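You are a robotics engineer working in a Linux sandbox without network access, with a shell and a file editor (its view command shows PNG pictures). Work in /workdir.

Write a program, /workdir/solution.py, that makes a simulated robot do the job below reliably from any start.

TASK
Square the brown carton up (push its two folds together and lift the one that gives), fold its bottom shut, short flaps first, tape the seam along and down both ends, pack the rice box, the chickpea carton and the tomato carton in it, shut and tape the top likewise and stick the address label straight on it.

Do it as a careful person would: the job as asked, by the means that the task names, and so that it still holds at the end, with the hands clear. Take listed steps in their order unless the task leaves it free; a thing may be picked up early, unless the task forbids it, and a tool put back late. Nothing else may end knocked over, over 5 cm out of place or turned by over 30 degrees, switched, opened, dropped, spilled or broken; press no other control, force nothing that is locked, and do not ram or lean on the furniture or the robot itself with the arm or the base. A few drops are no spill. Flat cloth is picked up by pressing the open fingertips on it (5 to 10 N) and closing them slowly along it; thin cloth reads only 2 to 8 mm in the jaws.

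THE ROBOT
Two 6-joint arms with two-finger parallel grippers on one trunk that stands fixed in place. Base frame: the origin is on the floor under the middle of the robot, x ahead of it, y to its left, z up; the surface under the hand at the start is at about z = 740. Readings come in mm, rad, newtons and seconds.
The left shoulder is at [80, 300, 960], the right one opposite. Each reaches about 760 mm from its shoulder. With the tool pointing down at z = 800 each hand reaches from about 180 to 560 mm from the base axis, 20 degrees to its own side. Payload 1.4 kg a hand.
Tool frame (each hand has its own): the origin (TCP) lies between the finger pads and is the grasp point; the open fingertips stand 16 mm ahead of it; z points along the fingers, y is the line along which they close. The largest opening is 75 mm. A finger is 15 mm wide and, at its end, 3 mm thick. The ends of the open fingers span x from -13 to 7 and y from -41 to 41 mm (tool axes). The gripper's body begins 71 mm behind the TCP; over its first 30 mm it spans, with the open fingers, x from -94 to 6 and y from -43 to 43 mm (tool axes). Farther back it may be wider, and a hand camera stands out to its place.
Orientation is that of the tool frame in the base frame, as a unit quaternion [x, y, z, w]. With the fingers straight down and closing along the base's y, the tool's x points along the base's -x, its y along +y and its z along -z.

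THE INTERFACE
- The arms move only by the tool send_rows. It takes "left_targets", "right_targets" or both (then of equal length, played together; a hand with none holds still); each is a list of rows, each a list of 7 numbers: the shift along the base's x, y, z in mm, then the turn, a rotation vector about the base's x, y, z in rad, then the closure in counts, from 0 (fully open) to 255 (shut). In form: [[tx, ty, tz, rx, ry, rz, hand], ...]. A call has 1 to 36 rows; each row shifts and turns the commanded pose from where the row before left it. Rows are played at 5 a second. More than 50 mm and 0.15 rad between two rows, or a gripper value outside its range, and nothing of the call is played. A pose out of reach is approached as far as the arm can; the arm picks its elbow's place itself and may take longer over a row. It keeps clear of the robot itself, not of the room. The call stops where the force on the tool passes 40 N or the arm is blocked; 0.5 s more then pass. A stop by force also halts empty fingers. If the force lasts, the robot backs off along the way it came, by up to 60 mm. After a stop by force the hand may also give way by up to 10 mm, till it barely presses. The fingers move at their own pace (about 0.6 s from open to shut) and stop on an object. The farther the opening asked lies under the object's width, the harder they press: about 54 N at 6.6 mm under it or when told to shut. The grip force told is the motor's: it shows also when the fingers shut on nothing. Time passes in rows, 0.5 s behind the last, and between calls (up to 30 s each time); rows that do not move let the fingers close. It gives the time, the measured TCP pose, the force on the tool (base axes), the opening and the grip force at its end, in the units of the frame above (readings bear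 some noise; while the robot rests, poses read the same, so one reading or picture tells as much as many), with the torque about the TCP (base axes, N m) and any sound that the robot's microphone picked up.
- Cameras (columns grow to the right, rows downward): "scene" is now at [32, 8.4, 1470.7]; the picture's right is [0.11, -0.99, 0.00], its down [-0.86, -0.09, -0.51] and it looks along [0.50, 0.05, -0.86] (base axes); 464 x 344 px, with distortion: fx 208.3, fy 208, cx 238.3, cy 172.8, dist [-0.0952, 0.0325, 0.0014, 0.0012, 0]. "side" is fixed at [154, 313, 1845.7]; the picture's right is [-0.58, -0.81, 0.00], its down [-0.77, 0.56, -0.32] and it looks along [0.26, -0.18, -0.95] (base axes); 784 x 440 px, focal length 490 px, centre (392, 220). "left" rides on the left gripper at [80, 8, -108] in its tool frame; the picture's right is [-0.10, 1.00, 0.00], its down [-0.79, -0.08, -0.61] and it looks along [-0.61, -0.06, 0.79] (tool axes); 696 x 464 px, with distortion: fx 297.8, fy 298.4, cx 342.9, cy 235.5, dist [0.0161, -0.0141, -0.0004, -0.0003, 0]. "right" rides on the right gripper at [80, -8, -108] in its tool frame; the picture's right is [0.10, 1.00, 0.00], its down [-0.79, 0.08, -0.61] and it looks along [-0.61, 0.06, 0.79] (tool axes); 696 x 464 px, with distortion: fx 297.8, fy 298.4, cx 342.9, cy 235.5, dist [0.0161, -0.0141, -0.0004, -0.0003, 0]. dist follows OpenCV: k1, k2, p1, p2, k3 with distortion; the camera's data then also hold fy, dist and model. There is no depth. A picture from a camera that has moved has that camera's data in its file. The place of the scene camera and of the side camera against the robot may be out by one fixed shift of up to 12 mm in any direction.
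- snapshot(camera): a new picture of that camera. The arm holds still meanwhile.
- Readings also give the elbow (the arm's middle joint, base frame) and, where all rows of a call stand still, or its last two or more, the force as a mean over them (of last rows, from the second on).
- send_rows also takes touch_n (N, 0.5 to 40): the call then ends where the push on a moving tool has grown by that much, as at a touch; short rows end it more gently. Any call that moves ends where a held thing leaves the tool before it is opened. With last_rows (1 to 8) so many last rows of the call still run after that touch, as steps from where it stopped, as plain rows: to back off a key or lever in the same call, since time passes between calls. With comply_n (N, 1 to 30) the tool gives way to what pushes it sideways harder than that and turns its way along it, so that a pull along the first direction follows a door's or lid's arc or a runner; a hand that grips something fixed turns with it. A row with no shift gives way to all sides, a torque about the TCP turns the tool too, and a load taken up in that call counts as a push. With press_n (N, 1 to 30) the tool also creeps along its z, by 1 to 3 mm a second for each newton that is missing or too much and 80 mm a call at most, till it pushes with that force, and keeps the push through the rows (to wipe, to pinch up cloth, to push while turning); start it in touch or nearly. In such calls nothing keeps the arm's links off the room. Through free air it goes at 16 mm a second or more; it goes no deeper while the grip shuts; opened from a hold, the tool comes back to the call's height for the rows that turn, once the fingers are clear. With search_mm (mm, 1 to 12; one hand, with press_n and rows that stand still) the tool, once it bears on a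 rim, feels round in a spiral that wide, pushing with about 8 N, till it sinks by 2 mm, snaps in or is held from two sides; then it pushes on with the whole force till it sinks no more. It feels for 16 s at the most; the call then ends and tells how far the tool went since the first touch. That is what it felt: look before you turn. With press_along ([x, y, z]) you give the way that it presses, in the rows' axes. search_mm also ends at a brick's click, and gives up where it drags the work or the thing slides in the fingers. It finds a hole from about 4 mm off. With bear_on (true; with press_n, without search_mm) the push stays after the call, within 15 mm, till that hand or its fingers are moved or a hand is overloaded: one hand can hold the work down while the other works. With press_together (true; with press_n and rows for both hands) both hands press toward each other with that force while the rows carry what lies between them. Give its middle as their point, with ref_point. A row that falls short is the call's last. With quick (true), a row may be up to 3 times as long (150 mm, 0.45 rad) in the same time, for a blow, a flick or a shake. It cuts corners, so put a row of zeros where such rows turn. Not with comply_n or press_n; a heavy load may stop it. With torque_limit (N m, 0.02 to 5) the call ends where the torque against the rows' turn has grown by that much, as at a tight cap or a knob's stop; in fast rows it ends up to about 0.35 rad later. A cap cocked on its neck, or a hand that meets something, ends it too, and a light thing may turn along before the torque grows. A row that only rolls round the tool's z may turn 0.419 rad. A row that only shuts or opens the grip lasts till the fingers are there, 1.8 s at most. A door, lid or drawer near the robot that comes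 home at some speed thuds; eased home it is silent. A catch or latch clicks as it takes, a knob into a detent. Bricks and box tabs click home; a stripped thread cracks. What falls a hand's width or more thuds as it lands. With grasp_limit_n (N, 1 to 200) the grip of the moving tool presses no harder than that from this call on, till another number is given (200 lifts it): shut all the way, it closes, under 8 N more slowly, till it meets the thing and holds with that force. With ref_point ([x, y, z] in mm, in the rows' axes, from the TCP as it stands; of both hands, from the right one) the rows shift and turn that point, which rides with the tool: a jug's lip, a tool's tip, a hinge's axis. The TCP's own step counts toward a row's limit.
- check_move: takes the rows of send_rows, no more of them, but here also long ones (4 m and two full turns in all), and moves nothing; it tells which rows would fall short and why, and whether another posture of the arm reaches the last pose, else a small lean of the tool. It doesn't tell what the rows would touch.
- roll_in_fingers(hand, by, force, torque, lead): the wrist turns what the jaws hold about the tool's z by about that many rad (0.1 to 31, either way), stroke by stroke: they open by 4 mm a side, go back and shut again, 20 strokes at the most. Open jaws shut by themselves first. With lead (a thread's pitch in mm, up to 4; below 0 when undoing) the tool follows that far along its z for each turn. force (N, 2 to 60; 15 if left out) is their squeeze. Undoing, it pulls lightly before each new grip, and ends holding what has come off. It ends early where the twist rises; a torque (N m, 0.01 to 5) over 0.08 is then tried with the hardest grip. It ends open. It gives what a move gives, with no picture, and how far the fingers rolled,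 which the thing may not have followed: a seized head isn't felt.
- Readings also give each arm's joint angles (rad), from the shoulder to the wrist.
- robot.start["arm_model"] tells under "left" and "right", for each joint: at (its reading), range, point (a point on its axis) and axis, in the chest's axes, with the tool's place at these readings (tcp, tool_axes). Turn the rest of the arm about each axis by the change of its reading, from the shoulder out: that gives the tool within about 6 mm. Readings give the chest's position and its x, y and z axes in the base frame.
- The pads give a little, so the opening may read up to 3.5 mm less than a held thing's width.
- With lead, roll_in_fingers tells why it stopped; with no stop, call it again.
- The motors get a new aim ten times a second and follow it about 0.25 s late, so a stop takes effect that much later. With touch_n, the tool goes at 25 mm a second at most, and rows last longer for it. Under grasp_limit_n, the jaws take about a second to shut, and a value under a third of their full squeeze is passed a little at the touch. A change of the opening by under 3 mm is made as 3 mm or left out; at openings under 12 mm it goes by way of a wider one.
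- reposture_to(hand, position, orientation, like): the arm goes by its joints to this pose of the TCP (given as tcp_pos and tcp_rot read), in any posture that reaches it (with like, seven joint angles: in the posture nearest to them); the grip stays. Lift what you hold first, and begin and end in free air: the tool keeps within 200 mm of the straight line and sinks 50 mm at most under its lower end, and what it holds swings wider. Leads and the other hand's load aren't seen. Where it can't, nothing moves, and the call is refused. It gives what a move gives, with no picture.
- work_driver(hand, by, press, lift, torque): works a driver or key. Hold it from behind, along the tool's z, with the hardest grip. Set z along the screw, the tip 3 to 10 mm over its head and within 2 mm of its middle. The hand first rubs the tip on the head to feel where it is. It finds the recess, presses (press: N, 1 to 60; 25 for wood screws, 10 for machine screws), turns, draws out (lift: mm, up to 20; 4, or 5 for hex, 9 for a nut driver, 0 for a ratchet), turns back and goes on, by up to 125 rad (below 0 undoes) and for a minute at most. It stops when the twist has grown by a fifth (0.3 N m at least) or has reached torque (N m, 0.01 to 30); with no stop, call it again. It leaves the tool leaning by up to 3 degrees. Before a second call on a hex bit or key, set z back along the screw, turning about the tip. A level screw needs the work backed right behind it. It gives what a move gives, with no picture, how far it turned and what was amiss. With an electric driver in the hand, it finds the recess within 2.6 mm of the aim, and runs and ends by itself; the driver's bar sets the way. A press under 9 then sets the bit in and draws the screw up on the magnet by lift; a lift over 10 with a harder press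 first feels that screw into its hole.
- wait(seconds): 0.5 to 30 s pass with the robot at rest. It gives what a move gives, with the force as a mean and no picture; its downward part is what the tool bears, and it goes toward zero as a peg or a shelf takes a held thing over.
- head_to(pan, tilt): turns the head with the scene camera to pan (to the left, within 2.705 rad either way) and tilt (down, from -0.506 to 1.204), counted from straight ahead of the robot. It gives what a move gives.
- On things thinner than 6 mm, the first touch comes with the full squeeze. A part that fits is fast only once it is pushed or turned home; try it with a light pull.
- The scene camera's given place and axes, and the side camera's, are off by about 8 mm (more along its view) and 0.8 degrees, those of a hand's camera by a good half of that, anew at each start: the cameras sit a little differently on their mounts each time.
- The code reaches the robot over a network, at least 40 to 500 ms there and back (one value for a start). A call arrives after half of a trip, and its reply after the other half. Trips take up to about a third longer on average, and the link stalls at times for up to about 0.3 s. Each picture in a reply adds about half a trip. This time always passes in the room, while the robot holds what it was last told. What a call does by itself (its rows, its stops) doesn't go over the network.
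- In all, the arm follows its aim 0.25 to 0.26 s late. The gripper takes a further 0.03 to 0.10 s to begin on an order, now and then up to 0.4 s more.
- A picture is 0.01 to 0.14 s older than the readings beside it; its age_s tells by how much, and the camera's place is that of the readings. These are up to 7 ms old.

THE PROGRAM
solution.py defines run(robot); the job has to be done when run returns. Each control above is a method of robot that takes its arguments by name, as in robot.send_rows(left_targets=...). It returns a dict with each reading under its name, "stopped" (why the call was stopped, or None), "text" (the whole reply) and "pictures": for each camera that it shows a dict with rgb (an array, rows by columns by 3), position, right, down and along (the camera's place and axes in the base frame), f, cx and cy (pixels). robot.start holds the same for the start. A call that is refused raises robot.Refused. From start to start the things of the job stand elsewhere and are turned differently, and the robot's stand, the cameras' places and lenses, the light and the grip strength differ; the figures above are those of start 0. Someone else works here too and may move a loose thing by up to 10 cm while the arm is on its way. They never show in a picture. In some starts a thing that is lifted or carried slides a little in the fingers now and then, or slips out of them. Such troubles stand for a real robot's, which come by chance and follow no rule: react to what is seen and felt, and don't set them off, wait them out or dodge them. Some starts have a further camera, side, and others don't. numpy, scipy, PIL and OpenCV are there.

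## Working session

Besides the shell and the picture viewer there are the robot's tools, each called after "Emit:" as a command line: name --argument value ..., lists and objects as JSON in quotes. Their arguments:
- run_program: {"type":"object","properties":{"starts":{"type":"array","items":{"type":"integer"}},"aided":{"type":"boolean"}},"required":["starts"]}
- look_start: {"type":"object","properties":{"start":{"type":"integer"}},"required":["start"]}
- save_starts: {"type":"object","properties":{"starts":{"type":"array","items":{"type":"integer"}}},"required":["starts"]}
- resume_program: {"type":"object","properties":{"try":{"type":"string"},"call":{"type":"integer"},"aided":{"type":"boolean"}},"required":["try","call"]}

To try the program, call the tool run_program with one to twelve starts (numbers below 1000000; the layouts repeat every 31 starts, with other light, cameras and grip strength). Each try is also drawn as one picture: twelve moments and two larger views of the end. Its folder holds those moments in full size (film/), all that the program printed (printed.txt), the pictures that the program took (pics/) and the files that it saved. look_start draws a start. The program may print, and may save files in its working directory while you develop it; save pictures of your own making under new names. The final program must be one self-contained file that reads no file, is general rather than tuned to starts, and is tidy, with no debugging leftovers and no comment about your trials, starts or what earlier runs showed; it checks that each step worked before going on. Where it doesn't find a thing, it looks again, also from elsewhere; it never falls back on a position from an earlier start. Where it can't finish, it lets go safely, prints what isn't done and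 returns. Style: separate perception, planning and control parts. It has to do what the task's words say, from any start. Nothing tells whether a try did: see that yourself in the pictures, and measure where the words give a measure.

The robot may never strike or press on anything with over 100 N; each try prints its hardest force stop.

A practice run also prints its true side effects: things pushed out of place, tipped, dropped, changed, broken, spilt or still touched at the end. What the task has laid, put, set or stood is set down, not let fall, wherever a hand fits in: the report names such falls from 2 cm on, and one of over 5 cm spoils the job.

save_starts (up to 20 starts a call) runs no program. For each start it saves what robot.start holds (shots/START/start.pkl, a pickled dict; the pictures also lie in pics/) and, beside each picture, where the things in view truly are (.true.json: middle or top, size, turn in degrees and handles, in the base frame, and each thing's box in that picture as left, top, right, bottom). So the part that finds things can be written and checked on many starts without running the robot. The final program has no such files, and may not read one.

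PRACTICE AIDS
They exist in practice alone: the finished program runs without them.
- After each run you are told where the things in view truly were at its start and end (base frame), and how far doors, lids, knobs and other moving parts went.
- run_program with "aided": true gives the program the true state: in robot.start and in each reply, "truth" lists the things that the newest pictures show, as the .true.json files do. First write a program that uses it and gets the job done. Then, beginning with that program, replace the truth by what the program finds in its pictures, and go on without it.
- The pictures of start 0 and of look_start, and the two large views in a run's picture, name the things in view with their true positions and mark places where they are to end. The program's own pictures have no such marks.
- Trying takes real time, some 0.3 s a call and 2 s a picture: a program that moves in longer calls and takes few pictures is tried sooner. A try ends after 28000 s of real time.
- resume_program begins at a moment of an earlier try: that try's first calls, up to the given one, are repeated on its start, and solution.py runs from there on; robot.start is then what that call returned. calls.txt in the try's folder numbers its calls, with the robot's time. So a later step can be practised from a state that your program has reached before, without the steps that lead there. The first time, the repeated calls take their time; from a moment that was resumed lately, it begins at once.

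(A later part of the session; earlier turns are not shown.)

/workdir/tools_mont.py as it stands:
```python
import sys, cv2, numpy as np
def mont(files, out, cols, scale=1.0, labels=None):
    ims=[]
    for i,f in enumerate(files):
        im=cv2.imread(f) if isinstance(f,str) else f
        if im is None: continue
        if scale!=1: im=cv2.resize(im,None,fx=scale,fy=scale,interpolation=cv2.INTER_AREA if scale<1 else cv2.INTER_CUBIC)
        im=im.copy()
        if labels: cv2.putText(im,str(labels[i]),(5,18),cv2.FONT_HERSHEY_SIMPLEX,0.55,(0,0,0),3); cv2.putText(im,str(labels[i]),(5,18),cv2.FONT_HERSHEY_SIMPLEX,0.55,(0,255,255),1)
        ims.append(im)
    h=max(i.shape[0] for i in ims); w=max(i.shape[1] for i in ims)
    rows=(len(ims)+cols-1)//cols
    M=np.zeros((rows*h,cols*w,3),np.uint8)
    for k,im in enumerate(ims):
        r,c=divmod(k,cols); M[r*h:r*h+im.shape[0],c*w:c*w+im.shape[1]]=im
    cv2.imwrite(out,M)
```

View /workdir/v/a.png

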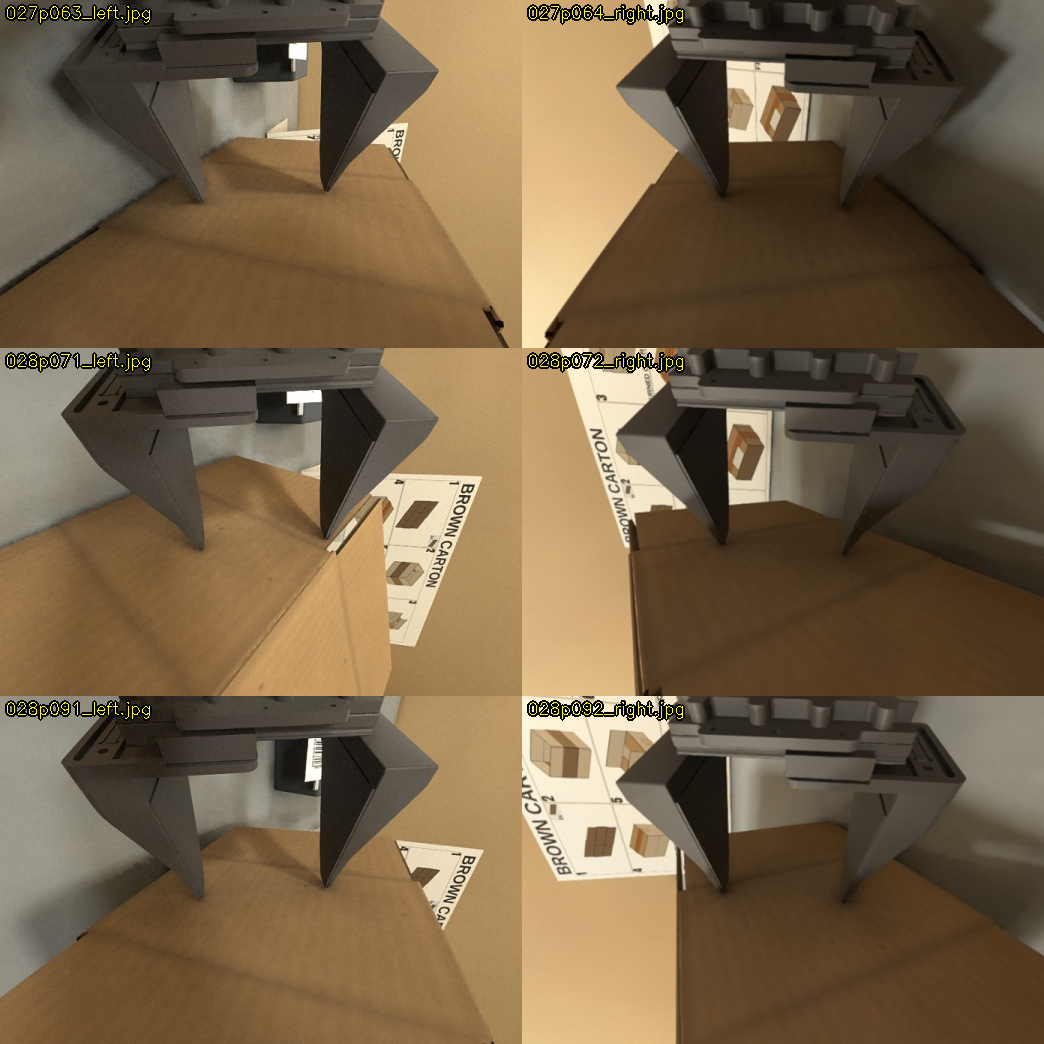

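```bash
cd /workdir && ls && wc -l src/* dev.py e.py lib.py
```

```text
__pycache__
dev.py
dry.py
e.py
exp_head.py
kin.py
lg.sh
lib.py
mk.sh
pics
runs
shots
show.py
solution.py
src
src_old
start0
t1.py
t2.py
t3.py
t4.py
t5.py
t6.py
t7.py
tools_mont.py
v
  122 src/00_base.py
   45 src/05_camera.py
  138 src/10_shapes.py
   71 src/12_things.py
  153 src/15_plans.py
  123 src/20_control.py
  140 src/30_job.py
   99 dev.py
   26 e.py
   36 lib.py
  953 total
```

```bash
cd /workdir && cat src/00_base.py src/05_camera.py src/10_shapes.py
```

```text
import itertools

import cv2
import numpy as np
from scipy.sparse.csgraph import dijkstra
from scipy.spatial.transform import Rotation as Rot

HANDS = ("left", "right")
SIDE = {"left": 1.0, "right": -1.0}
EX, EY, EZ = np.eye(3)
TABLE = 740.0
TIP = np.array([1.0, 0.0, 16.0])  # the fingertips in the tool frame


class Failure(Exception):
    """A step that could not be finished."""


def vec(*a):
    return np.array(a, float)


def unit(v):
    v = np.asarray(v, float)
    return v / np.linalg.norm(v)


def turn(axis, deg):
    """Rotation matrix about an axis."""
    return Rot.from_rotvec(unit(axis) * np.radians(deg)).as_matrix()


def frame(z, y):
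    """Tool orientation with the fingers along z, closing as nearly as can be along y."""
    z = unit(z)
    y = unit(np.asarray(y, float) - z * np.dot(y, z))
    return np.column_stack([np.cross(y, z), y, z])


def frame_zx(z, x):
    """Tool orientation with the fingers along z and the camera's side towards x."""
    return frame(z, np.cross(z, x))


def rotvec(R):
    return Rot.from_matrix(R).as_rotvec()


def wrap(deg, period=360.0):
    return (deg + period / 2) % period - period / 2


class ArmModel:
    """Closed-form kinematics of one arm, elbow up."""
    RANGE = np.array([[-2.583, 2.583], [-1.536, 2.059], [0.035, 3.054],
                      [-1.536, 1.536], [0.035, 3.107], [-2.059, 2.059]])
    UPPER, FORE, BEND = 264.0, float(np.hypot(245.0, 60.0)), float(np.arctan2(60.0, 245.0))
    SPRING = np.array([330.0, 330.0, 330.0, 13.5, 13.3, 9.5])  # N m per rad

    def __init__(self, hand):
        self.base = vec(60.0, 300.0 * SIDE[hand], 960.0)

    def solve(self, p, R):
        """Joint angles, and the least distance to a joint's end (rad; below 0: out of reach)."""
        x, z = R[:, 0], R[:, 2]
        wrist = p - 166.3 * z - 44.0 * x
        d = wrist - self.base
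        q1 = np.arctan2(d[1], d[0])
        r, t = vec(np.cos(q1), np.sin(q1), 0), vec(-np.sin(q1), np.cos(q1), 0)
        pitch = np.arctan2(z @ r, z[2]) % (2 * np.pi)
        a = np.sin(pitch) * r + np.cos(pitch) * EZ
        q5 = np.pi / 2 + np.arcsin(np.clip(z @ t, -1, 1))
        x0 = np.cos(pitch) * r - np.sin(pitch) * EZ
        q6 = np.arctan2(-x0 @ R[:, 1], x0 @ x)
        j4 = wrist - 74.0 * a
        shoulder = self.base + 20.0 * r
        e = j4 - shoulder
        dist = np.linalg.norm(e)
        c = (dist ** 2 - self.UPPER ** 2 - self.FORE ** 2) / (2 * self.UPPER * self.FORE)
        bend = np.arccos(np.clip(c, -1, 1))
        q2 = np.arctan2(e @ r, e[2]) - np.arctan2(self.FORE * np.sin(bend), self.UPPER + self.FORE * np.cos(bend))
        q3 = bend + self.BEND
        q = vec(q1, q2, q3, pitch - q2 - q3, q5, q6)
        margin = min(np.min(q - self.RANGE[:, 0]), np.min(self.RANGE[:, 1] - q),
                     (self.UPPER + self.FORE - 3 - dist) / 100.0)
        return q, margin

    def margin(self, p, R):
        return self.solve(p, R)[1]

    def links(self, q):
        """Tool position and orientation, elbow, fourth joint and wrist at joint angles (any leading shape)."""
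        q = np.moveaxis(np.asarray(q, float), -1, 0)[..., None]
        r, t = np.cos(q[0]) * EX + np.sin(q[0]) * EY, np.cos(q[0]) * EY - np.sin(q[0]) * EX
        along = lambda angle: np.sin(angle) * r + np.cos(angle) * EZ
        elbow = self.base + 20 * r + self.UPPER * along(q[1])
        j4 = elbow + self.FORE * along(q[1] + q[2] - self.BEND)
        a, b = along(q[1] + q[2] + q[3]), along(q[1] + q[2] + q[3] + np.pi / 2)
        wrist = j4 + 74 * a
        z, c = np.sin(q[4]) * a - np.cos(q[4]) * t, np.cos(q[4]) * a + np.sin(q[4]) * t
        x, y = np.cos(q[5]) * b + np.sin(q[5]) * c, np.cos(q[5]) * c - np.sin(q[5]) * b
        return wrist + 166.3 * z + 44 * x, np.stack([x, y, z], -1), elbow, j4, wrist

    def place(self, q):
        """The tool pose at these joint angles."""
        return self.links(q)[:2]

    def joints(self, pose):
        return np.clip(self.solve(*pose[:2])[0], self.RANGE[:, 0], self.RANGE[:, 1])

    def pushing(self, p, R, loads):
        """The pose to command so that the soft arm, at (p, R), exerts forces at points of the tool frame."""
        if not loads:
            return p, R
        q = self.solve(p, R)[0]
        ps, Rs = self.place(q + np.vstack([np.zeros(6), np.eye(6) * 1e-5]))
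        torque = np.zeros(6)
        for force, local in loads:
            points = ps + Rs @ np.asarray(local, float)
            torque += (points[1:] - points[0]) @ force / 1e-2
        p1, R1 = self.place(q + torque / self.SPRING)
        return p + p1 - ps[0], R1 @ Rs[0].T @ R


# ---------------------------------------------------------------- perception: cameras

class View:
    """One picture with its camera's place and lens."""

    def __init__(self, pic):
        self.rgb = np.ascontiguousarray(pic["rgb"])
        self.origin = np.array(pic["position"], float)
        self.axes = Rot.from_matrix(np.column_stack([pic["right"], pic["down"], pic["along"]])).as_matrix()
        self.K = np.array([[pic["f"], 0, pic["cx"]], [0, pic.get("fy", pic["f"]), pic["cy"]], [0, 0, 1.0]])
        self.dist = np.array(pic.get("dist", np.zeros(5)), float)

    def project(self, points):
        """Pixels of base-frame points (any leading shape)."""
        c = (np.asarray(points, float) - self.origin) @ self.axes
        depth = np.maximum(c[..., 2], 1e-3)
        x, y = np.clip(c[..., 0] / depth, -2.2, 2.2), np.clip(c[..., 1] / depth, -2.2, 2.2)
        k1, k2, p1, p2, k3 = self.dist
        r2 = x * x + y * y
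        gain = 1 + r2 * (k1 + r2 * (k2 + r2 * k3))
        u = x * gain + 2 * p1 * x * y + p2 * (r2 + 2 * x * x)
        v = y * gain + p1 * (r2 + 2 * y * y) + 2 * p2 * x * y
        return np.stack([self.K[0, 0] * u + self.K[0, 2], self.K[1, 1] * v + self.K[1, 2]], -1)

    def rays(self, pixels):
        pixels = np.asarray(pixels, float)
        n = cv2.undistortPoints(pixels.reshape(-1, 1, 2), self.K, self.dist).reshape(-1, 2)
        return (np.column_stack([n, np.ones(len(n))]) @ self.axes.T).reshape(pixels.shape[:-1] + (3,))

    def on_plane(self, pixels, height, normal=EZ):
        """Where the pixels' rays meet the plane normal . p = height."""
        d = self.rays(pixels)
        return self.origin + d * ((height - self.origin @ normal) / (d @ normal))[..., None]

    def sample(self, points, image=None):
        """The picture's values at a grid of base-frame points."""
        uv = self.project(points).astype(np.float32)
        return cv2.remap(self.rgb if image is None else image, uv[..., 0], uv[..., 1], cv2.INTER_LINEAR)


def grid(origin, row_step, column_step, rows, columns):
    r, c = np.mgrid[:rows, :columns]
    return np.asarray(origin, float) + r[..., None] * row_step + c[..., None] * column_step


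# ---------------------------------------------------------------- planning: shapes and clearance

class Box:
    """An oriented box; axes is a rotation matrix or a heading in degrees."""

    def __init__(self, centre, size, axes=0.0):
        self.centre, self.half = np.array(centre, float), np.array(size, float) / 2
        self.axes = turn(EZ, axes) if np.isscalar(axes) else axes

    @property
    def pose(self):
        return self.centre, self.axes

    def distance(self, points):
        d = np.abs((points - self.centre) @ self.axes) - self.half
        return np.linalg.norm(np.maximum(d, 0), axis=-1) + np.minimum(d.max(-1), 0)

    def corners(self):
        return self.centre + (np.array(list(itertools.product((-1, 1), repeat=3))) * self.half) @ self.axes.T

    def moved(self, pose):
        """This box, given in the frame of a pose, in the base frame."""
        return Box(pose[0] + pose[1] @ self.centre, 2 * self.half, pose[1] @ self.axes)

    def spheres(self):
        """Rows of centre and radius that fill the box."""
        r = np.clip(self.half.min(), 10, 22)
        spans = [np.linspace(-max(h - r, 0), max(h - r, 0), int(np.ceil(h / r))) for h in self.half]
        centres = self.centre + np.array(list(itertools.product(*spans))) @ self.axes.T
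        return np.column_stack([centres, np.full(len(centres), r * 1.1)])


def compose(pose, local):
    return pose[0] + pose[1] @ local[0], pose[1] @ local[1]


def inverse(pose):
    return -pose[1].T @ pose[0], pose[1].T


def raised(pose, height):
    return pose[0] + EZ * height, pose[1]


def tool_at(R, point, local=TIP):
    """The tool pose that puts a point of the tool frame at a point of the base frame."""
    return np.asarray(point, float) - R @ np.asarray(local, float), R


def heading(direction):
    return np.degrees(np.arctan2(direction[1], direction[0]))


# Spheres (x, y, z, radius) in the tool frame; a finger's y counts outward from its pad.
FINGER = np.array([[1, 1.5, 14, 2], [-7, 2, 8, 2.5], [1, 4, 2, 5], [-15, 3, -3, 4], [-2, 7, -12, 8],
                   [-22, 6, -14, 7], [-5, 11, -28, 11], [-26, 11, -30, 11], [-46, 9, -33, 10], [-66, 9, -43, 10],
                   [-84, 9, -47, 9], [-6, 13, -45, 12], [-30, 13, -46, 12], [-55, 13, -48, 11]], float)
PALM = np.array([[x, y, -65, 13] for x in (-7, -32, -56, -81) for y in (-30, 0, 30)]
                + [[-44, 0, z, 29] for z in (-95, -120, -145, -166)] + [[-80, 0, -88, 17]]
                + [[x, 0, -116, 9] for x in (0, 20, 40, 60)] + [[85, 0, -113, 19]], float)
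NOTHING = np.zeros((0, 4))
ARM = {h: ArmModel(h) for h in HANDS}


def arm_spheres(hand, q, opening, held=NOTHING):
    """Spheres that fill a hand, what it holds, its wrist and forearm, at joint angles (any leading shape)."""
    p, R, elbow, j4, wrist = ARM[hand].links(q)
    outer = FINGER + vec(0, opening / 2, 0, 0)
    local = np.vstack([outer, outer * vec(1, -1, 1, 1), PALM, held])
    across = np.cross(EZ, wrist - ARM[hand].base)
    back = np.cross((wrist - j4) / 74, across / np.linalg.norm(across, axis=-1, keepdims=True))
    links = [wrist + 45 * back, wrist + 68 * back, (wrist + j4) / 2 + 35 * back] + \
            [j4 + (elbow - j4) * k for k in np.linspace(0, 1, 6)]
    centres = np.concatenate([p[..., None, :] + local[:, :3] @ np.swapaxes(R, -1, -2), np.stack(links, -2)], -2)
    radii = np.concatenate([local[:, 3], [33, 33, 30, 42, 42, 42, 42, 45, 48]])
    return np.concatenate([centres, np.broadcast_to(radii[:, None], centres.shape[:-1] + (1,))], -1)


def spheres_at(hand, poses, opening, held=NOTHING):
    return arm_spheres(hand, [ARM[hand].joints(pose) for pose in poses], opening, held)


def reach(hand, poses):
    """The least joint margin over these poses."""
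    return min(ARM[hand].margin(*pose[:2]) for pose in poses)


def clearance(spheres, boxes):
    return min([np.min(b.distance(spheres[..., :3]) - spheres[..., 3]) for b in boxes] + [1e3])


def gap_between(one, other):
    """Least gap between two sets of spheres, for each leading index."""
    d = np.linalg.norm(one[..., :, None, :3] - other[..., None, :, :3], axis=-1)
    return np.min(d - one[..., :, None, 3] - other[..., None, :, 3], axis=(-1, -2))


def route(hand, start, end, opening, held, boxes, other, room=40.0):
    """Joint angles from start to end that keep clear of the boxes and of the other arm's spheres."""
    def gaps(q):
        s = arm_spheres(hand, q, opening, held)
        return np.stack([np.min(b.distance(s[..., :3]) - s[..., 3], -1) for b in boxes] + [gap_between(s, other)], -1)

    def line(a, b):
        return np.linspace(a, b, int(np.abs(b - a).max() / 0.07) + 2)

    limits, ends = ARM[hand].RANGE, np.array([start, end])
    at_ends = gaps(ends) - 2

    def free(q):
        away = np.abs(q[:, None] - ends).max(-1)[..., None] * 60
        return np.all(gaps(q) >= np.minimum(room, np.min(at_ends + away, 1)), -1)

    if free(line(start, end)).all():
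        return line(start, end)[1:]
    rng = np.random.default_rng(0)
    around = start + (end - start) * rng.choice([0, 0.5, 1], (420, 1))
    nodes = around + rng.normal(size=(420, 6)) * vec(0.6, 0.6, 0.6, 1, 0.7, 0.7) * rng.uniform(0.1, 1, (420, 1))
    nodes = np.clip(nodes, limits[:, 0] + 0.12, limits[:, 1] - 0.12)
    nodes = np.vstack([ends, nodes[free(nodes)]])
    cost = np.linalg.norm((nodes[:, None] - nodes) * vec(1, 1, 1, 0.6, 0.5, 0.3), axis=-1) ** 1.2 + 0.15
    passed = set()
    for _ in range(600):
        before, path = dijkstra(cost, indices=1, return_predecessors=True)[1], [0]
        if before[0] < 0:
            break
        while path[-1] != 1:
            path.append(before[path[-1]])
        for edge in zip(path, path[1:]):
            if edge not in passed and not free(line(nodes[edge[0]], nodes[edge[1]])).all():
                cost[edge] = cost[edge[::-1]] = 0
                break
            passed.add(edge)
        else:
            return np.vstack([line(nodes[i], nodes[j])[1:] for i, j in zip(path, path[1:])])
    return route(hand, start, end, opening, held, boxes, other, room - 15) if room > 20 else None
```

```bash
cd /workdir && cat src/12_things.py src/15_plans.py
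```

```text
# ---------------------------------------------------------------- planning: the things of the job

ITEMS = {"rice box": (135, 56, 40), "chickpea carton": (125, 56, 42), "tomato carton": (95, 54, 38)}
GUN, FEEDER = "tape gun", "label feeder"

# The gun's frame, as it lies: x to its nose, z up, the origin in the middle of its outline.
GUN_PARTS = [Box((-89, -17, 0), (128, 26, 36)), Box((36, 7.5, 0), (104, 104, 58)), Box((112, -30, 0), (82, 62, 58))]
GUN_HEIGHT, GUN_WEIGHT, GUN_MASS_CENTRE = 29.0, 4.4, vec(20, 0, 0)
ROLLER, ROLLER_RADIUS = vec(141.5, -50.5, 0), 12.0

# The feeder in the frame of the label that lies on it: y away from the label's free end.
LABEL = (76.0, 114.0)
FEEDER_HEIGHT = 75.0
FEEDER_PARTS = [Box((0, 26, -37.5), (120, 118, 75)), Box((0, 0, 0), LABEL + (3,))]


class Carton:
    """The carton's measures and where it is. Its frame: x along the seams, y from its top to its bottom."""
    LENGTH, WIDTH, BOARD, FLAP = 240.0, 170.0, 3.5, 85.0
    SHORT_HINGE, LONG_HINGE = 47.0, 50.5

    def __init__(self, xy, psi, tip=0.0, flat=False, shut=0):
        """psi: heading of its x. tip: 0 on its side, 90 bottom up, -90 upright. shut: how many ends are."""
        self.psi, self.tip, self.flat, self.shut = psi, tip, flat, shut
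        self.left = turn(EZ, psi)[:, 0]
        self.ahead = np.cross(self.left, EZ)
        self.axes = turn(EZ, psi) @ turn(EX, tip)
        bottom, top = (self.LONG_HINGE + (self.BOARD if shut > k else self.FLAP) for k in (0, 1))
        if flat:
            self.local = Box((-self.WIDTH / 2, 0, 0), (self.LENGTH + self.WIDTH, bottom + top, 14))
        else:
            self.local = Box((0, (bottom - top) / 2, 0),
                             (self.LENGTH + 2 * self.BOARD, bottom + top, self.WIDTH + 2 * self.BOARD))
        self.centre = vec(xy[0], xy[1], TABLE - np.min(self.local.corners() @ self.axes[2]))
        self.pose = self.centre, self.axes
        self.box = self.local.moved(self.pose)

    def but(self, **changes):
        return Carton(**{**dict(xy=self.centre, psi=self.psi, tip=self.tip, flat=self.flat, shut=self.shut), **changes})

    def point(self, left, ahead, height):
        """A point by its offsets from the carton's middle and its height in the base frame."""
        return self.centre * vec(1, 1, 0) + self.left * left + self.ahead * ahead + EZ * height


class Room:
    """Where everything is believed to be."""
    FIXED = [Box((800, 0, TABLE - 100), (1200, 2400, 200)), Box((0, 0, 835), (260, 900, 80)),
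             Box((0, 0, 1200), (110, 110, 700)), Box((60, 300, 930), (110, 110, 130)), Box((60, -300, 930), (110, 110, 130))]

    def __init__(self):
        self.poses = {}
        self.carton = None
        self.edge = 250.0

    @staticmethod
    def parts(name):
        return {GUN: GUN_PARTS, FEEDER: FEEDER_PARTS}.get(name) or [Box((0, 0, 0), ITEMS[name])]

    def boxes(self, *without):
        """The obstacles but for the named ones."""
        found = [part.moved(pose) for name, pose in self.poses.items() if name not in without for part in self.parts(name)]
        if "carton" not in without:
            found += [self.carton.box if self.carton else Box((600, 0, TABLE), (800, 1600, 160))]
        back = Box((self.edge + 600, -50, TABLE + 200), (400, 560, 400))
        return found + [back] + self.FIXED[("table" in without):]

    def spheres(self, name, pose):
        return np.vstack([part.moved(pose).spheres() for part in self.parts(name)])


# ---------------------------------------------------------------- planning: grasps, places and paths

def best(candidates, score, what):
    """The candidate with the highest score, which has to be above zero."""
    top, choice = max(((score(c), c) for c in candidates), key=lambda pair: pair[0])
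    print('    best', what, round(top, 2), choice if len(str(choice)) < 60 else '')  # DEV
    if top <= 0:
        raise Failure("no way to " + what)
    return choice


def fitness(hand, poses, opening, boxes, held=NOTHING):
    """1 for poses well within reach and clear of the boxes, 0 or less for those that are not."""
    margin = reach(hand, poses) / 0.2
    if margin <= 0:
        return margin
    return min(1.0, margin, clearance(spheres_at(hand, poses, opening, held), boxes) / 25)


def grasp_from_above(point, flipped, lean):
    """A tool pose in a lying thing's frame that closes across the thing's y."""
    R = turn(EY, -lean) @ frame(-EZ, EY)
    return np.array(point, float), turn(EZ, 180) @ R if flipped else R


def gun_grasps():
    return [grasp_from_above((-80, -17, -3), False, lean) for lean in (10, 20, 30)]


TAPING_GRASP = grasp_from_above((-45, -17, -5), True, 0)


def item_grasps(name):
    return [grasp_from_above((0, 0, ITEMS[name][2] / 2 - 12), flipped, lean)
            for lean in (5, 15, 25, 35) for flipped in (False, True)]


def grasp_fitness(hand, room, name, pose, grasp, lift=60):
    tool = compose(pose, grasp)
    return fitness(hand, [tool, raised(tool, lift)], 75, room.boxes(name, "table", "carton"))


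class Squaring:
    """Fingertip paths that raise the flat carton: the left tip at the fold that stays down, the right at the other."""
    OUTSIDE, BEYOND = 28.0, 131.0

    def __init__(self, room):
        self.carton = room.carton
        self.left, self.ahead = self.carton.left, self.carton.ahead
        boxes = room.boxes(GUN, "table", "carton", *ITEMS)

        def score(hand, **choice):
            vars(self).update(choice)
            return fitness(hand, self.sweep(hand), 0, boxes)

        self.push, self.lean = best(itertools.product((0, 20, 40, 60, 80), (15, 25, 5, 33)), lambda c: score(
            "left", push=c[0], lean=c[1]) - c[0] / 400, "reach the left fold")
        self.swing = best(range(0, 60, 5), lambda c: score("right", swing=c), "reach the right fold")

    def tool(self, hand, tilt):
        R = turn(self.ahead, -SIDE[hand] * tilt)
        R = R @ turn(self.left, -self.lean) if hand == "left" else turn(EZ, -self.swing) @ R
        return R @ frame(-EZ, self.left)

    def fold(self, hand, angle, slide=0.0):
        """Where a hand's fold is when the carton is open by that angle and has slid to the right."""
        low = self.carton.point(Carton.LENGTH / 2 - self.push - slide, 0, TABLE)
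        if hand == "left":
            return low
        spoke = EZ * np.sin(np.radians(angle)) - self.left * np.cos(np.radians(angle))
        return low - self.left * Carton.LENGTH + spoke * Carton.WIDTH + EZ * Carton.BOARD

    def at(self, hand, angle, slide=0.0):
        tilts = (36, 36, 45, 45) if hand == "left" else (45, 55, 55, 45)
        return tool_at(self.tool(hand, np.interp(angle, (0, 30, 90, 120), tilts)), self.fold(hand, angle, slide))

    def outside(self, hand):
        """Where a fingertip comes down to the table."""
        if hand == "left":
            return tool_at(self.tool(hand, 10 if self.push else 36), self.fold(hand, 0) + self.left * (self.push + self.OUTSIDE))
        return tool_at(self.tool(hand, 45), self.fold(hand, 0) - self.left * self.OUTSIDE - EZ * Carton.BOARD)

    def sweep(self, hand):
        return [raised(self.outside(hand), 60), self.outside(hand)] + [self.at(hand, a) for a in (0, 30, 60, 90)] + \
               [self.at(hand, a, self.slide) for a in ((90,) if hand == "left" else (90, self.BEYOND))]

    @property
    def slide(self):
        return float(np.clip(self.carton.centre[1] - self.push, 0, Carton.WIDTH))


def parking(room, name, keep_clear, side, grasps, also=None):
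    """The place nearest to where a thing is that is clear of some spheres, and the grasp to take it there."""
    now = room.poses[name]
    others = [b for n, pose in room.poses.items() if n != name for b in (part.moved(pose) for part in room.parts(n))]
    grasps = [g for g in grasps if grasp_fitness(side, room, name, now, g) > 0.3]
    places = [(vec(x, SIDE[side] * y, now[0][2]), turn(EZ, yaw)) for x in range(280, 660, 20) for y in range(240, 740, 20)
              for yaw in range(-180, 180, 15)]
    places.sort(key=lambda p: np.linalg.norm(p[0] - now[0]) + 30 * np.linalg.norm(p[1] - now[1]))
    for place in places:
        parts = [part.moved(place) for part in room.parts(name)]
        if parts[len(parts) // 2].corners()[:, 0].min() < room.edge + 10:
            continue
        if also is not None and reach(side, [compose(place, also)]) < 0.15:
            continue
        if clearance(keep_clear, parts) < 25 or clearance(room.spheres(name, place), others) < 35:
            continue
        if also is not None and grasp_fitness(side, room, name, place, also) < 0.7:
            continue
        for grasp in grasps:
            if grasp_fitness(side, room, name, place, grasp) > 0.7:
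                return place, grasp
    return None


def clamp_tool(hand, pitch, splay):
    """A tool orientation in the carton's frame with both open fingertips on an end wall."""
    back = turn(EX, pitch) @ EZ
    return frame_zx(-SIDE[hand] * EX * np.cos(np.radians(splay)) + back * np.sin(np.radians(splay)), -back)


class Carrying:
    """The way of the carton from one rest to another, clamped by its end walls between the two hands."""
    OUTSIDE, LIFT, STEPS = 32.0, 12.0, 20

    def __init__(self, room, goal):
        self.start, self.goal = room.carton, goal
        boxes = room.boxes("carton", "table")
        self.way = [self.between(k) for k in np.linspace(0, 1, self.STEPS + 1)]
        self.tools = {}
        for hand in HANDS:
            def score(choice):
                self.tools[hand] = clamp_tool(hand, choice[0] - self.start.tip, choice[1])
                poses = [self.at(hand, pose) for pose in self.way[::5]] + \
                        [self.at(hand, end.pose, self.OUTSIDE) for end in (self.start, goal)]
                value = fitness(hand, poses, 75, boxes)
                return min(value, (clearance(spheres_at(hand, poses, 75), room.FIXED[:1]) + 1) / 15) - abs(choice[1] - 25) / 100

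            choice = best(itertools.product(range(0, 221, 10), (25, 20, 30, 15, 35)), score, "clamp the carton")
            self.fitness = min(score(choice), getattr(self, "fitness", 1))

    def between(self, k):
        a, b = self.start, self.goal
        c = a.but(xy=a.centre + (b.centre - a.centre) * k, psi=a.psi + (b.psi - a.psi) * k, tip=a.tip + (b.tip - a.tip) * k)
        return raised(c.pose, self.LIFT)

    def at(self, hand, pose, outside=0.0):
        return compose(pose, tool_at(self.tools[hand], EX * SIDE[hand] * (Carton.LENGTH / 2 + Carton.BOARD + outside)))


REST = {h: (vec(230, SIDE[h] * 520, 990), turn(EZ, SIDE[h] * 50) @ frame(vec(0.3, 0, -1), EY)) for h in HANDS}
```

```bash
cd /workdir && cat src/20_control.py src/30_job.py
```

```text
# ---------------------------------------------------------------- control

class Hands:
    """Plays paths on both arms. A waypoint is a pose, with a list of (force, tool point) if the tool is to push."""

    def __init__(self, robot, room):
        self.robot, self.room = robot, room
        self.read = robot.start
        self.aim = {h: self.pose(h) for h in HANDS}
        self.goal = dict(self.aim)
        self.closure = {h: 0 for h in HANDS}
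        self.weight = {h: [] for h in HANDS}
        self.held = {h: NOTHING for h in HANDS}

    def pose(self, hand):
        return (np.array(self.read[hand + "_tcp_pos"], float),
                Rot.from_quat(self.read[hand + "_tcp_rot"]).as_matrix())

    def tip(self, hand):
        return compose(self.pose(hand), (TIP, np.eye(3)))[0]

    def force(self, hand):
        return np.array(self.read[hand + "_ft_force"], float)

    def opening(self, hand):
        return float(self.read[hand + "_opening"])

    def set_opening(self, hand, mm):
        """The opening that the next rows of this hand ask for."""
        self.closure[hand] = int(np.clip(round(255 * (1 - mm / 75.0)), 0, 255))

    def command(self, hand, waypoint):
        return ARM[hand].pushing(*waypoint[:2], self.weight[hand] + (waypoint[2] if len(waypoint) > 2 else []))

    def rows(self, paths, speed, spin):
        """Rows for each hand; the hands pass their waypoints together."""
        rows = {h: [] for h in paths}
        at = {h: self.aim[h] for h in paths}
        for k in range(max(len(p) for p in paths.values())):
            steps = {}
            for h, path in paths.items():
                p, R = self.command(h, path[min(k, len(path) - 1)])
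                steps[h] = np.concatenate([p - at[h][0], rotvec(R @ at[h][1].T)])
                at[h] = p, R
            n = max(max(np.linalg.norm(s[:3]) / min(speed / 5, 48), np.linalg.norm(s[3:]) / min(spin / 5, 0.145))
                    for s in steps.values())
            n = max(1, int(np.ceil(n - 1e-6)))
            for h, s in steps.items():
                rows[h] += [s / n] * n
        return rows

    def send(self, rows, **options):
        """One call of the robot. True if all rows were played."""
        self.read = self.robot.send_rows(**options, **{
            h + "_targets": [[float(x) for x in row] + [self.closure[h]] for row in r] for h, r in rows.items()})
        ended = bool(self.read["stopped"]) or "out of reach" in self.read["text"]
        for h, r in rows.items():
            if ended or "press_n" in options:
                self.aim[h] = self.goal[h] = self.pose(h)
            else:
                for row in r:
                    self.aim[h] = self.aim[h][0] + row[:3], Rot.from_rotvec(row[3:]).as_matrix() @ self.aim[h][1]
        self.trace(rows)  # DEV
        return not ended

    def play(self, paths, speed=200.0, spin=0.7, rest=0, **options):
        """Moves the hands through their waypoints. True if they went all the way."""
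        rows = {h: r + [np.zeros(6)] * rest for h, r in self.rows(paths, speed, spin).items()}
        self.goal.update({h: path[-1][:2] for h, path in paths.items()})
        return all(self.send({h: r[first:first + 36] for h, r in rows.items()}, **options)
                   for first in range(0, len(next(iter(rows.values()))), 36))

    def go(self, hand, *waypoints, **options):
        return self.play({hand: list(waypoints)}, **options)

    def shift(self, hand, d, **options):
        return self.go(hand, (self.goal[hand][0] + d, self.goal[hand][1]), **options)

    def grip(self, hand, mm, rest=3, **options):
        """Opens or shuts the fingers where they are; gives the opening."""
        self.set_opening(hand, mm)
        self.send({hand: [np.zeros(6)] * (rest + 1)}, **options)
        return self.opening(hand)

    def settle(self, *hands):
        """In free air: lets the next rows make up what the tool lies off its goal."""
        for h in hands:
            self.aim[h] = self.command(h, self.pose(h))

    def spheres(self, hand):
        return spheres_at(hand, [self.pose(hand)], self.opening(hand), self.held[hand])[0]

    def move(self, hand, pose, *without):
        """Takes a hand to a pose on a path that is clear of the room, but for the named things."""
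        other = HANDS[hand == "left"]
        opening = max(self.opening(hand), 75 * (1 - self.closure[hand] / 255))
        for _ in range(2):
            q = route(hand, ARM[hand].joints(self.pose(hand)), ARM[hand].joints(pose), opening, self.held[hand],
                      self.room.boxes(*without), self.spheres(other))
            if q is None:
                raise Failure("no free way for the %s hand" % hand)
            through = self.play({hand: thinned(list(zip(*ARM[hand].place(q[:-1]))) + [pose])}, speed=240.0)
            self.settle(hand)
            if through or np.linalg.norm(self.pose(hand)[0] - pose[0]) < 12:
                self.goal[hand] = pose
                return
        raise Failure("the %s hand was held up on its way" % hand)

    def picture(self, camera):
        reply = self.robot.snapshot(camera=camera)
        self.seen(camera, reply)  # DEV
        return reply["pictures"][camera]


def thinned(poses):
    """Leaves out poses that are less than a row apart."""
    kept = [poses[0]]
    for pose, after in zip(poses[1:], poses[2:]):
        if np.linalg.norm(after[0] - kept[-1][0]) > 46 or np.linalg.norm(rotvec(after[1] @ kept[-1][1].T)) > 0.135:
            kept.append(pose)
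    return kept + poses[1:][-1:]


# ---------------------------------------------------------------- the job

class Job:
    def __init__(self, robot):
        self.room = Room()
        self.hands = Hands(robot, self.room)
        self.eyes = Eyes(self.hands, self.room)
        self.holding = {}

    # ---- things in one hand

    def pick(self, hand, name, grasp, width=75):
        H, room = self.hands, self.room
        H.set_opening(hand, width)
        H.move(hand, raised(compose(room.poses[name], grasp), 75))
        self.eyes.find(name)
        tool = compose(room.poses[name], grasp)
        H.go(hand, raised(tool, 50), tool, speed=120)
        if H.grip(hand, 0, rest=4, grasp_limit_n=200 if name == GUN else 20) < 15:
            raise Failure("the %s is not in the fingers" % name)
        local = compose(inverse(tool), room.poses.pop(name))
        self.holding[hand] = name, grasp
        H.held[hand] = room.spheres(name, local)
        H.weight[hand] = [(EZ * GUN_WEIGHT, local[0] + local[1] @ GUN_MASS_CENTRE)] if name == GUN else [(EZ * 2.5, local[0])]
        H.go(hand, raised(tool, 70), speed=120)

    def put(self, hand, place, width=75):
        H = self.hands
        name, grasp = self.holding[hand]
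        tool = compose(place, grasp)
        H.move(hand, raised(tool, 65))
        H.go(hand, raised(tool, 12), speed=120)
        H.go(hand, raised(tool, -12), touch_n=4)
        H.weight[hand], H.held[hand] = [], NOTHING
        H.set_opening(hand, width)
        H.go(hand, H.pose(hand), rest=3)
        self.room.poses[name] = place
        del self.holding[hand]
        H.go(hand, raised(tool, 75), speed=150)
        H.settle(hand)

    def make_room(self, squaring):
        room = self.room
        lane = [room.carton.but(xy=room.carton.centre - squaring.left * squaring.push).box, Box((470, -20, 770), (280, 400, 60))]
        for hand, names in (("left", ("chickpea carton", "rice box")), ("right", (GUN,))):
            keep = np.vstack([spheres_at(hand, squaring.sweep(hand), 0).reshape(-1, 4)] + [b.spheres() for b in lane])
            for name in names:
                if name == GUN:
                    place, grasp = parking(room, name, keep, hand, gun_grasps(), TAPING_GRASP)
                elif clearance(keep, [room.parts(name)[0].moved(room.poses[name])]) < 20:
                    place, grasp = parking(room, name, keep, hand, item_grasps(name))
                else:
                    continue
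                print('park', name, place[0], heading(place[1][:, 0]))  # DEV
                self.pick(hand, name, grasp)
                self.put(hand, place)

    # ---- the carton

    def touch_table(self, hand, pose):
        """Brings a fingertip down on the table; gives the height that its readings show there."""
        H = self.hands
        H.go(hand, raised(pose, 20), speed=120, rest=1)
        H.settle(hand)
        H.go(hand, raised(pose, -22), touch_n=4)
        return H.tip(hand)[2] - TABLE

    def square(self, plan, spacer=5.0):
        H, left = self.hands, plan.left
        for h in HANDS:
            H.set_opening(h, 0 if h == "left" else spacer)
            H.move(h, raised(plan.outside(h), 60))
        level = self.touch_table("left", plan.outside("left"))
        if plan.push:
            R = plan.outside("left")[1]
            H.go("left", *[raised(tool_at(R, plan.fold("left", 0) + left * d), level + 3) for d in (plan.push + plan.OUTSIDE, 0, 12)], speed=60)
            self.touch_table("left", tool_at(plan.at("left", 0)[1], plan.fold("left", 0) + left * 14))
        level = self.touch_table("right", plan.outside("right"))
        H.go("right", raised(plan.outside("right"), level + 2.5))
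        H.shift("right", left * (2 * plan.OUTSIDE + 30), touch_n=4)
        drift = {h: H.tip(h) - plan.fold(h, 0) for h in HANDS}
        print('   drift', drift, level, 'span', np.linalg.norm(H.tip('left') - H.tip('right')))  # DEV

        def step(angle, force, down=1.5, slide=0.0):
            line = unit(plan.fold("left", angle) - plan.fold("right", angle))
            pushes = {"left": -line * vec(1, 1, 0) * force - EZ * down, "right": line * force}
            return {h: (plan.at(h, angle, slide)[0] + drift[h] - EZ * (min(angle, 6) if h == "right" else 0),
                        plan.at(h, angle)[1], [(pushes[h], TIP)]) for h in HANDS}

        def run(*steps, **options):
            H.play({h: [s[h] for s in steps] for h in HANDS}, **options)
            span = np.linalg.norm(H.tip("left") - H.tip("right"))
            print('   span %.1f' % span, H.tip('left') - compose(H.goal['left'], (TIP, np.eye(3)))[0], H.tip('right') - compose(H.goal['right'], (TIP, np.eye(3)))[0])  # DEV
            return span

        for angle, force in ((3, 6), (8, 10), (13, 14), (18, 19)):
            run(step(angle, force), speed=40, rest=1)
            lw = carton_state(H).get('brown carton left wall', {}).get('now', 0)  # DEV
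        if lw < 6 and 'dry' not in os.getcwd(): raise Failure('flat')  # DEV
        run(step(20, 6), step(30, 5), step(45, 5), speed=70)
        run(*[step(a, 4) for a in (60, 75, 90)], speed=70)
        if carton_state(H).get('brown carton left wall', {}).get('now', 90) < 60 and 'dry' not in os.getcwd(): raise Failure('fell')  # DEV
        drift["left"] = drift["left"] + EZ * 12
        run(step(90, 2, 0), step(90, 2, 0, plan.slide), speed=70)
        carton_state(H)  # DEV
        H.go("left", (H.pose("left")[0] + left * 40 + EZ * 60, H.pose("left")[1]), speed=120)
        self.room.carton = self.room.carton.but(xy=plan.fold("left", 90, plan.slide) - left * Carton.LENGTH / 2, flat=False)
        H.move("left", REST["left"])

        def arc(angle, force, back=0.0):
            p, R = plan.at("right", angle, plan.slide)
            spoke = EZ * np.sin(np.radians(angle)) - left * np.cos(np.radians(angle))
            return p + drift["right"] + spoke * back, R, [(-spoke * force, TIP)]

        H.go("right", *[arc(a, 4) for a in (100, 110, 120, plan.BEYOND)], speed=60, rest=1)
        carton_state(H)  # DEV
        H.go("right", *[arc(a, 2) for a in (120, 110, 100)], arc(90, 0, 25), arc(80, 0, 60), speed=60)
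        H.settle("right")
        carton_state(H)  # DEV

    def carry(self, goal):
        H = self.hands
        plan = Carrying(self.room, goal)
        start = plan.start.pose
        for h in HANDS:
            H.set_opening(h, 75)
            H.move(h, plan.at(h, start, plan.OUTSIDE))
        H.play({h: [plan.at(h, start, 12)] for h in HANDS}, speed=80)
        H.play({h: [plan.at(h, start, -20)] for h in HANDS}, touch_n=5)
        flaps(H); print('   tips', H.tip('left'), H.tip('right'), np.linalg.norm(H.tip('left') - H.tip('right')))  # DEV
        poses = [start] * 4 + [raised(start, 6)] + plan.way + [raised(goal.pose, 5), goal.pose, raised(goal.pose, -2)]
        rows = [np.concatenate([b[0] - a[0], rotvec(b[1] @ a[1].T)]) for a, b in zip(poses, poses[1:])]
        H.send({h: rows for h in HANDS}, press_n=10, press_together=True, ref_point=[float(x) for x in start[0] - H.pose("right")[0]])
        flaps(H); print('   tips', H.tip('left'), H.tip('right'), np.linalg.norm(H.tip('left') - H.tip('right')))  # DEV
        H.play({h: [plan.at(h, goal.pose, plan.OUTSIDE)] for h in HANDS}, speed=60)
        H.settle(*HANDS)
        self.room.carton = goal
        flaps(H)  # DEV
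```

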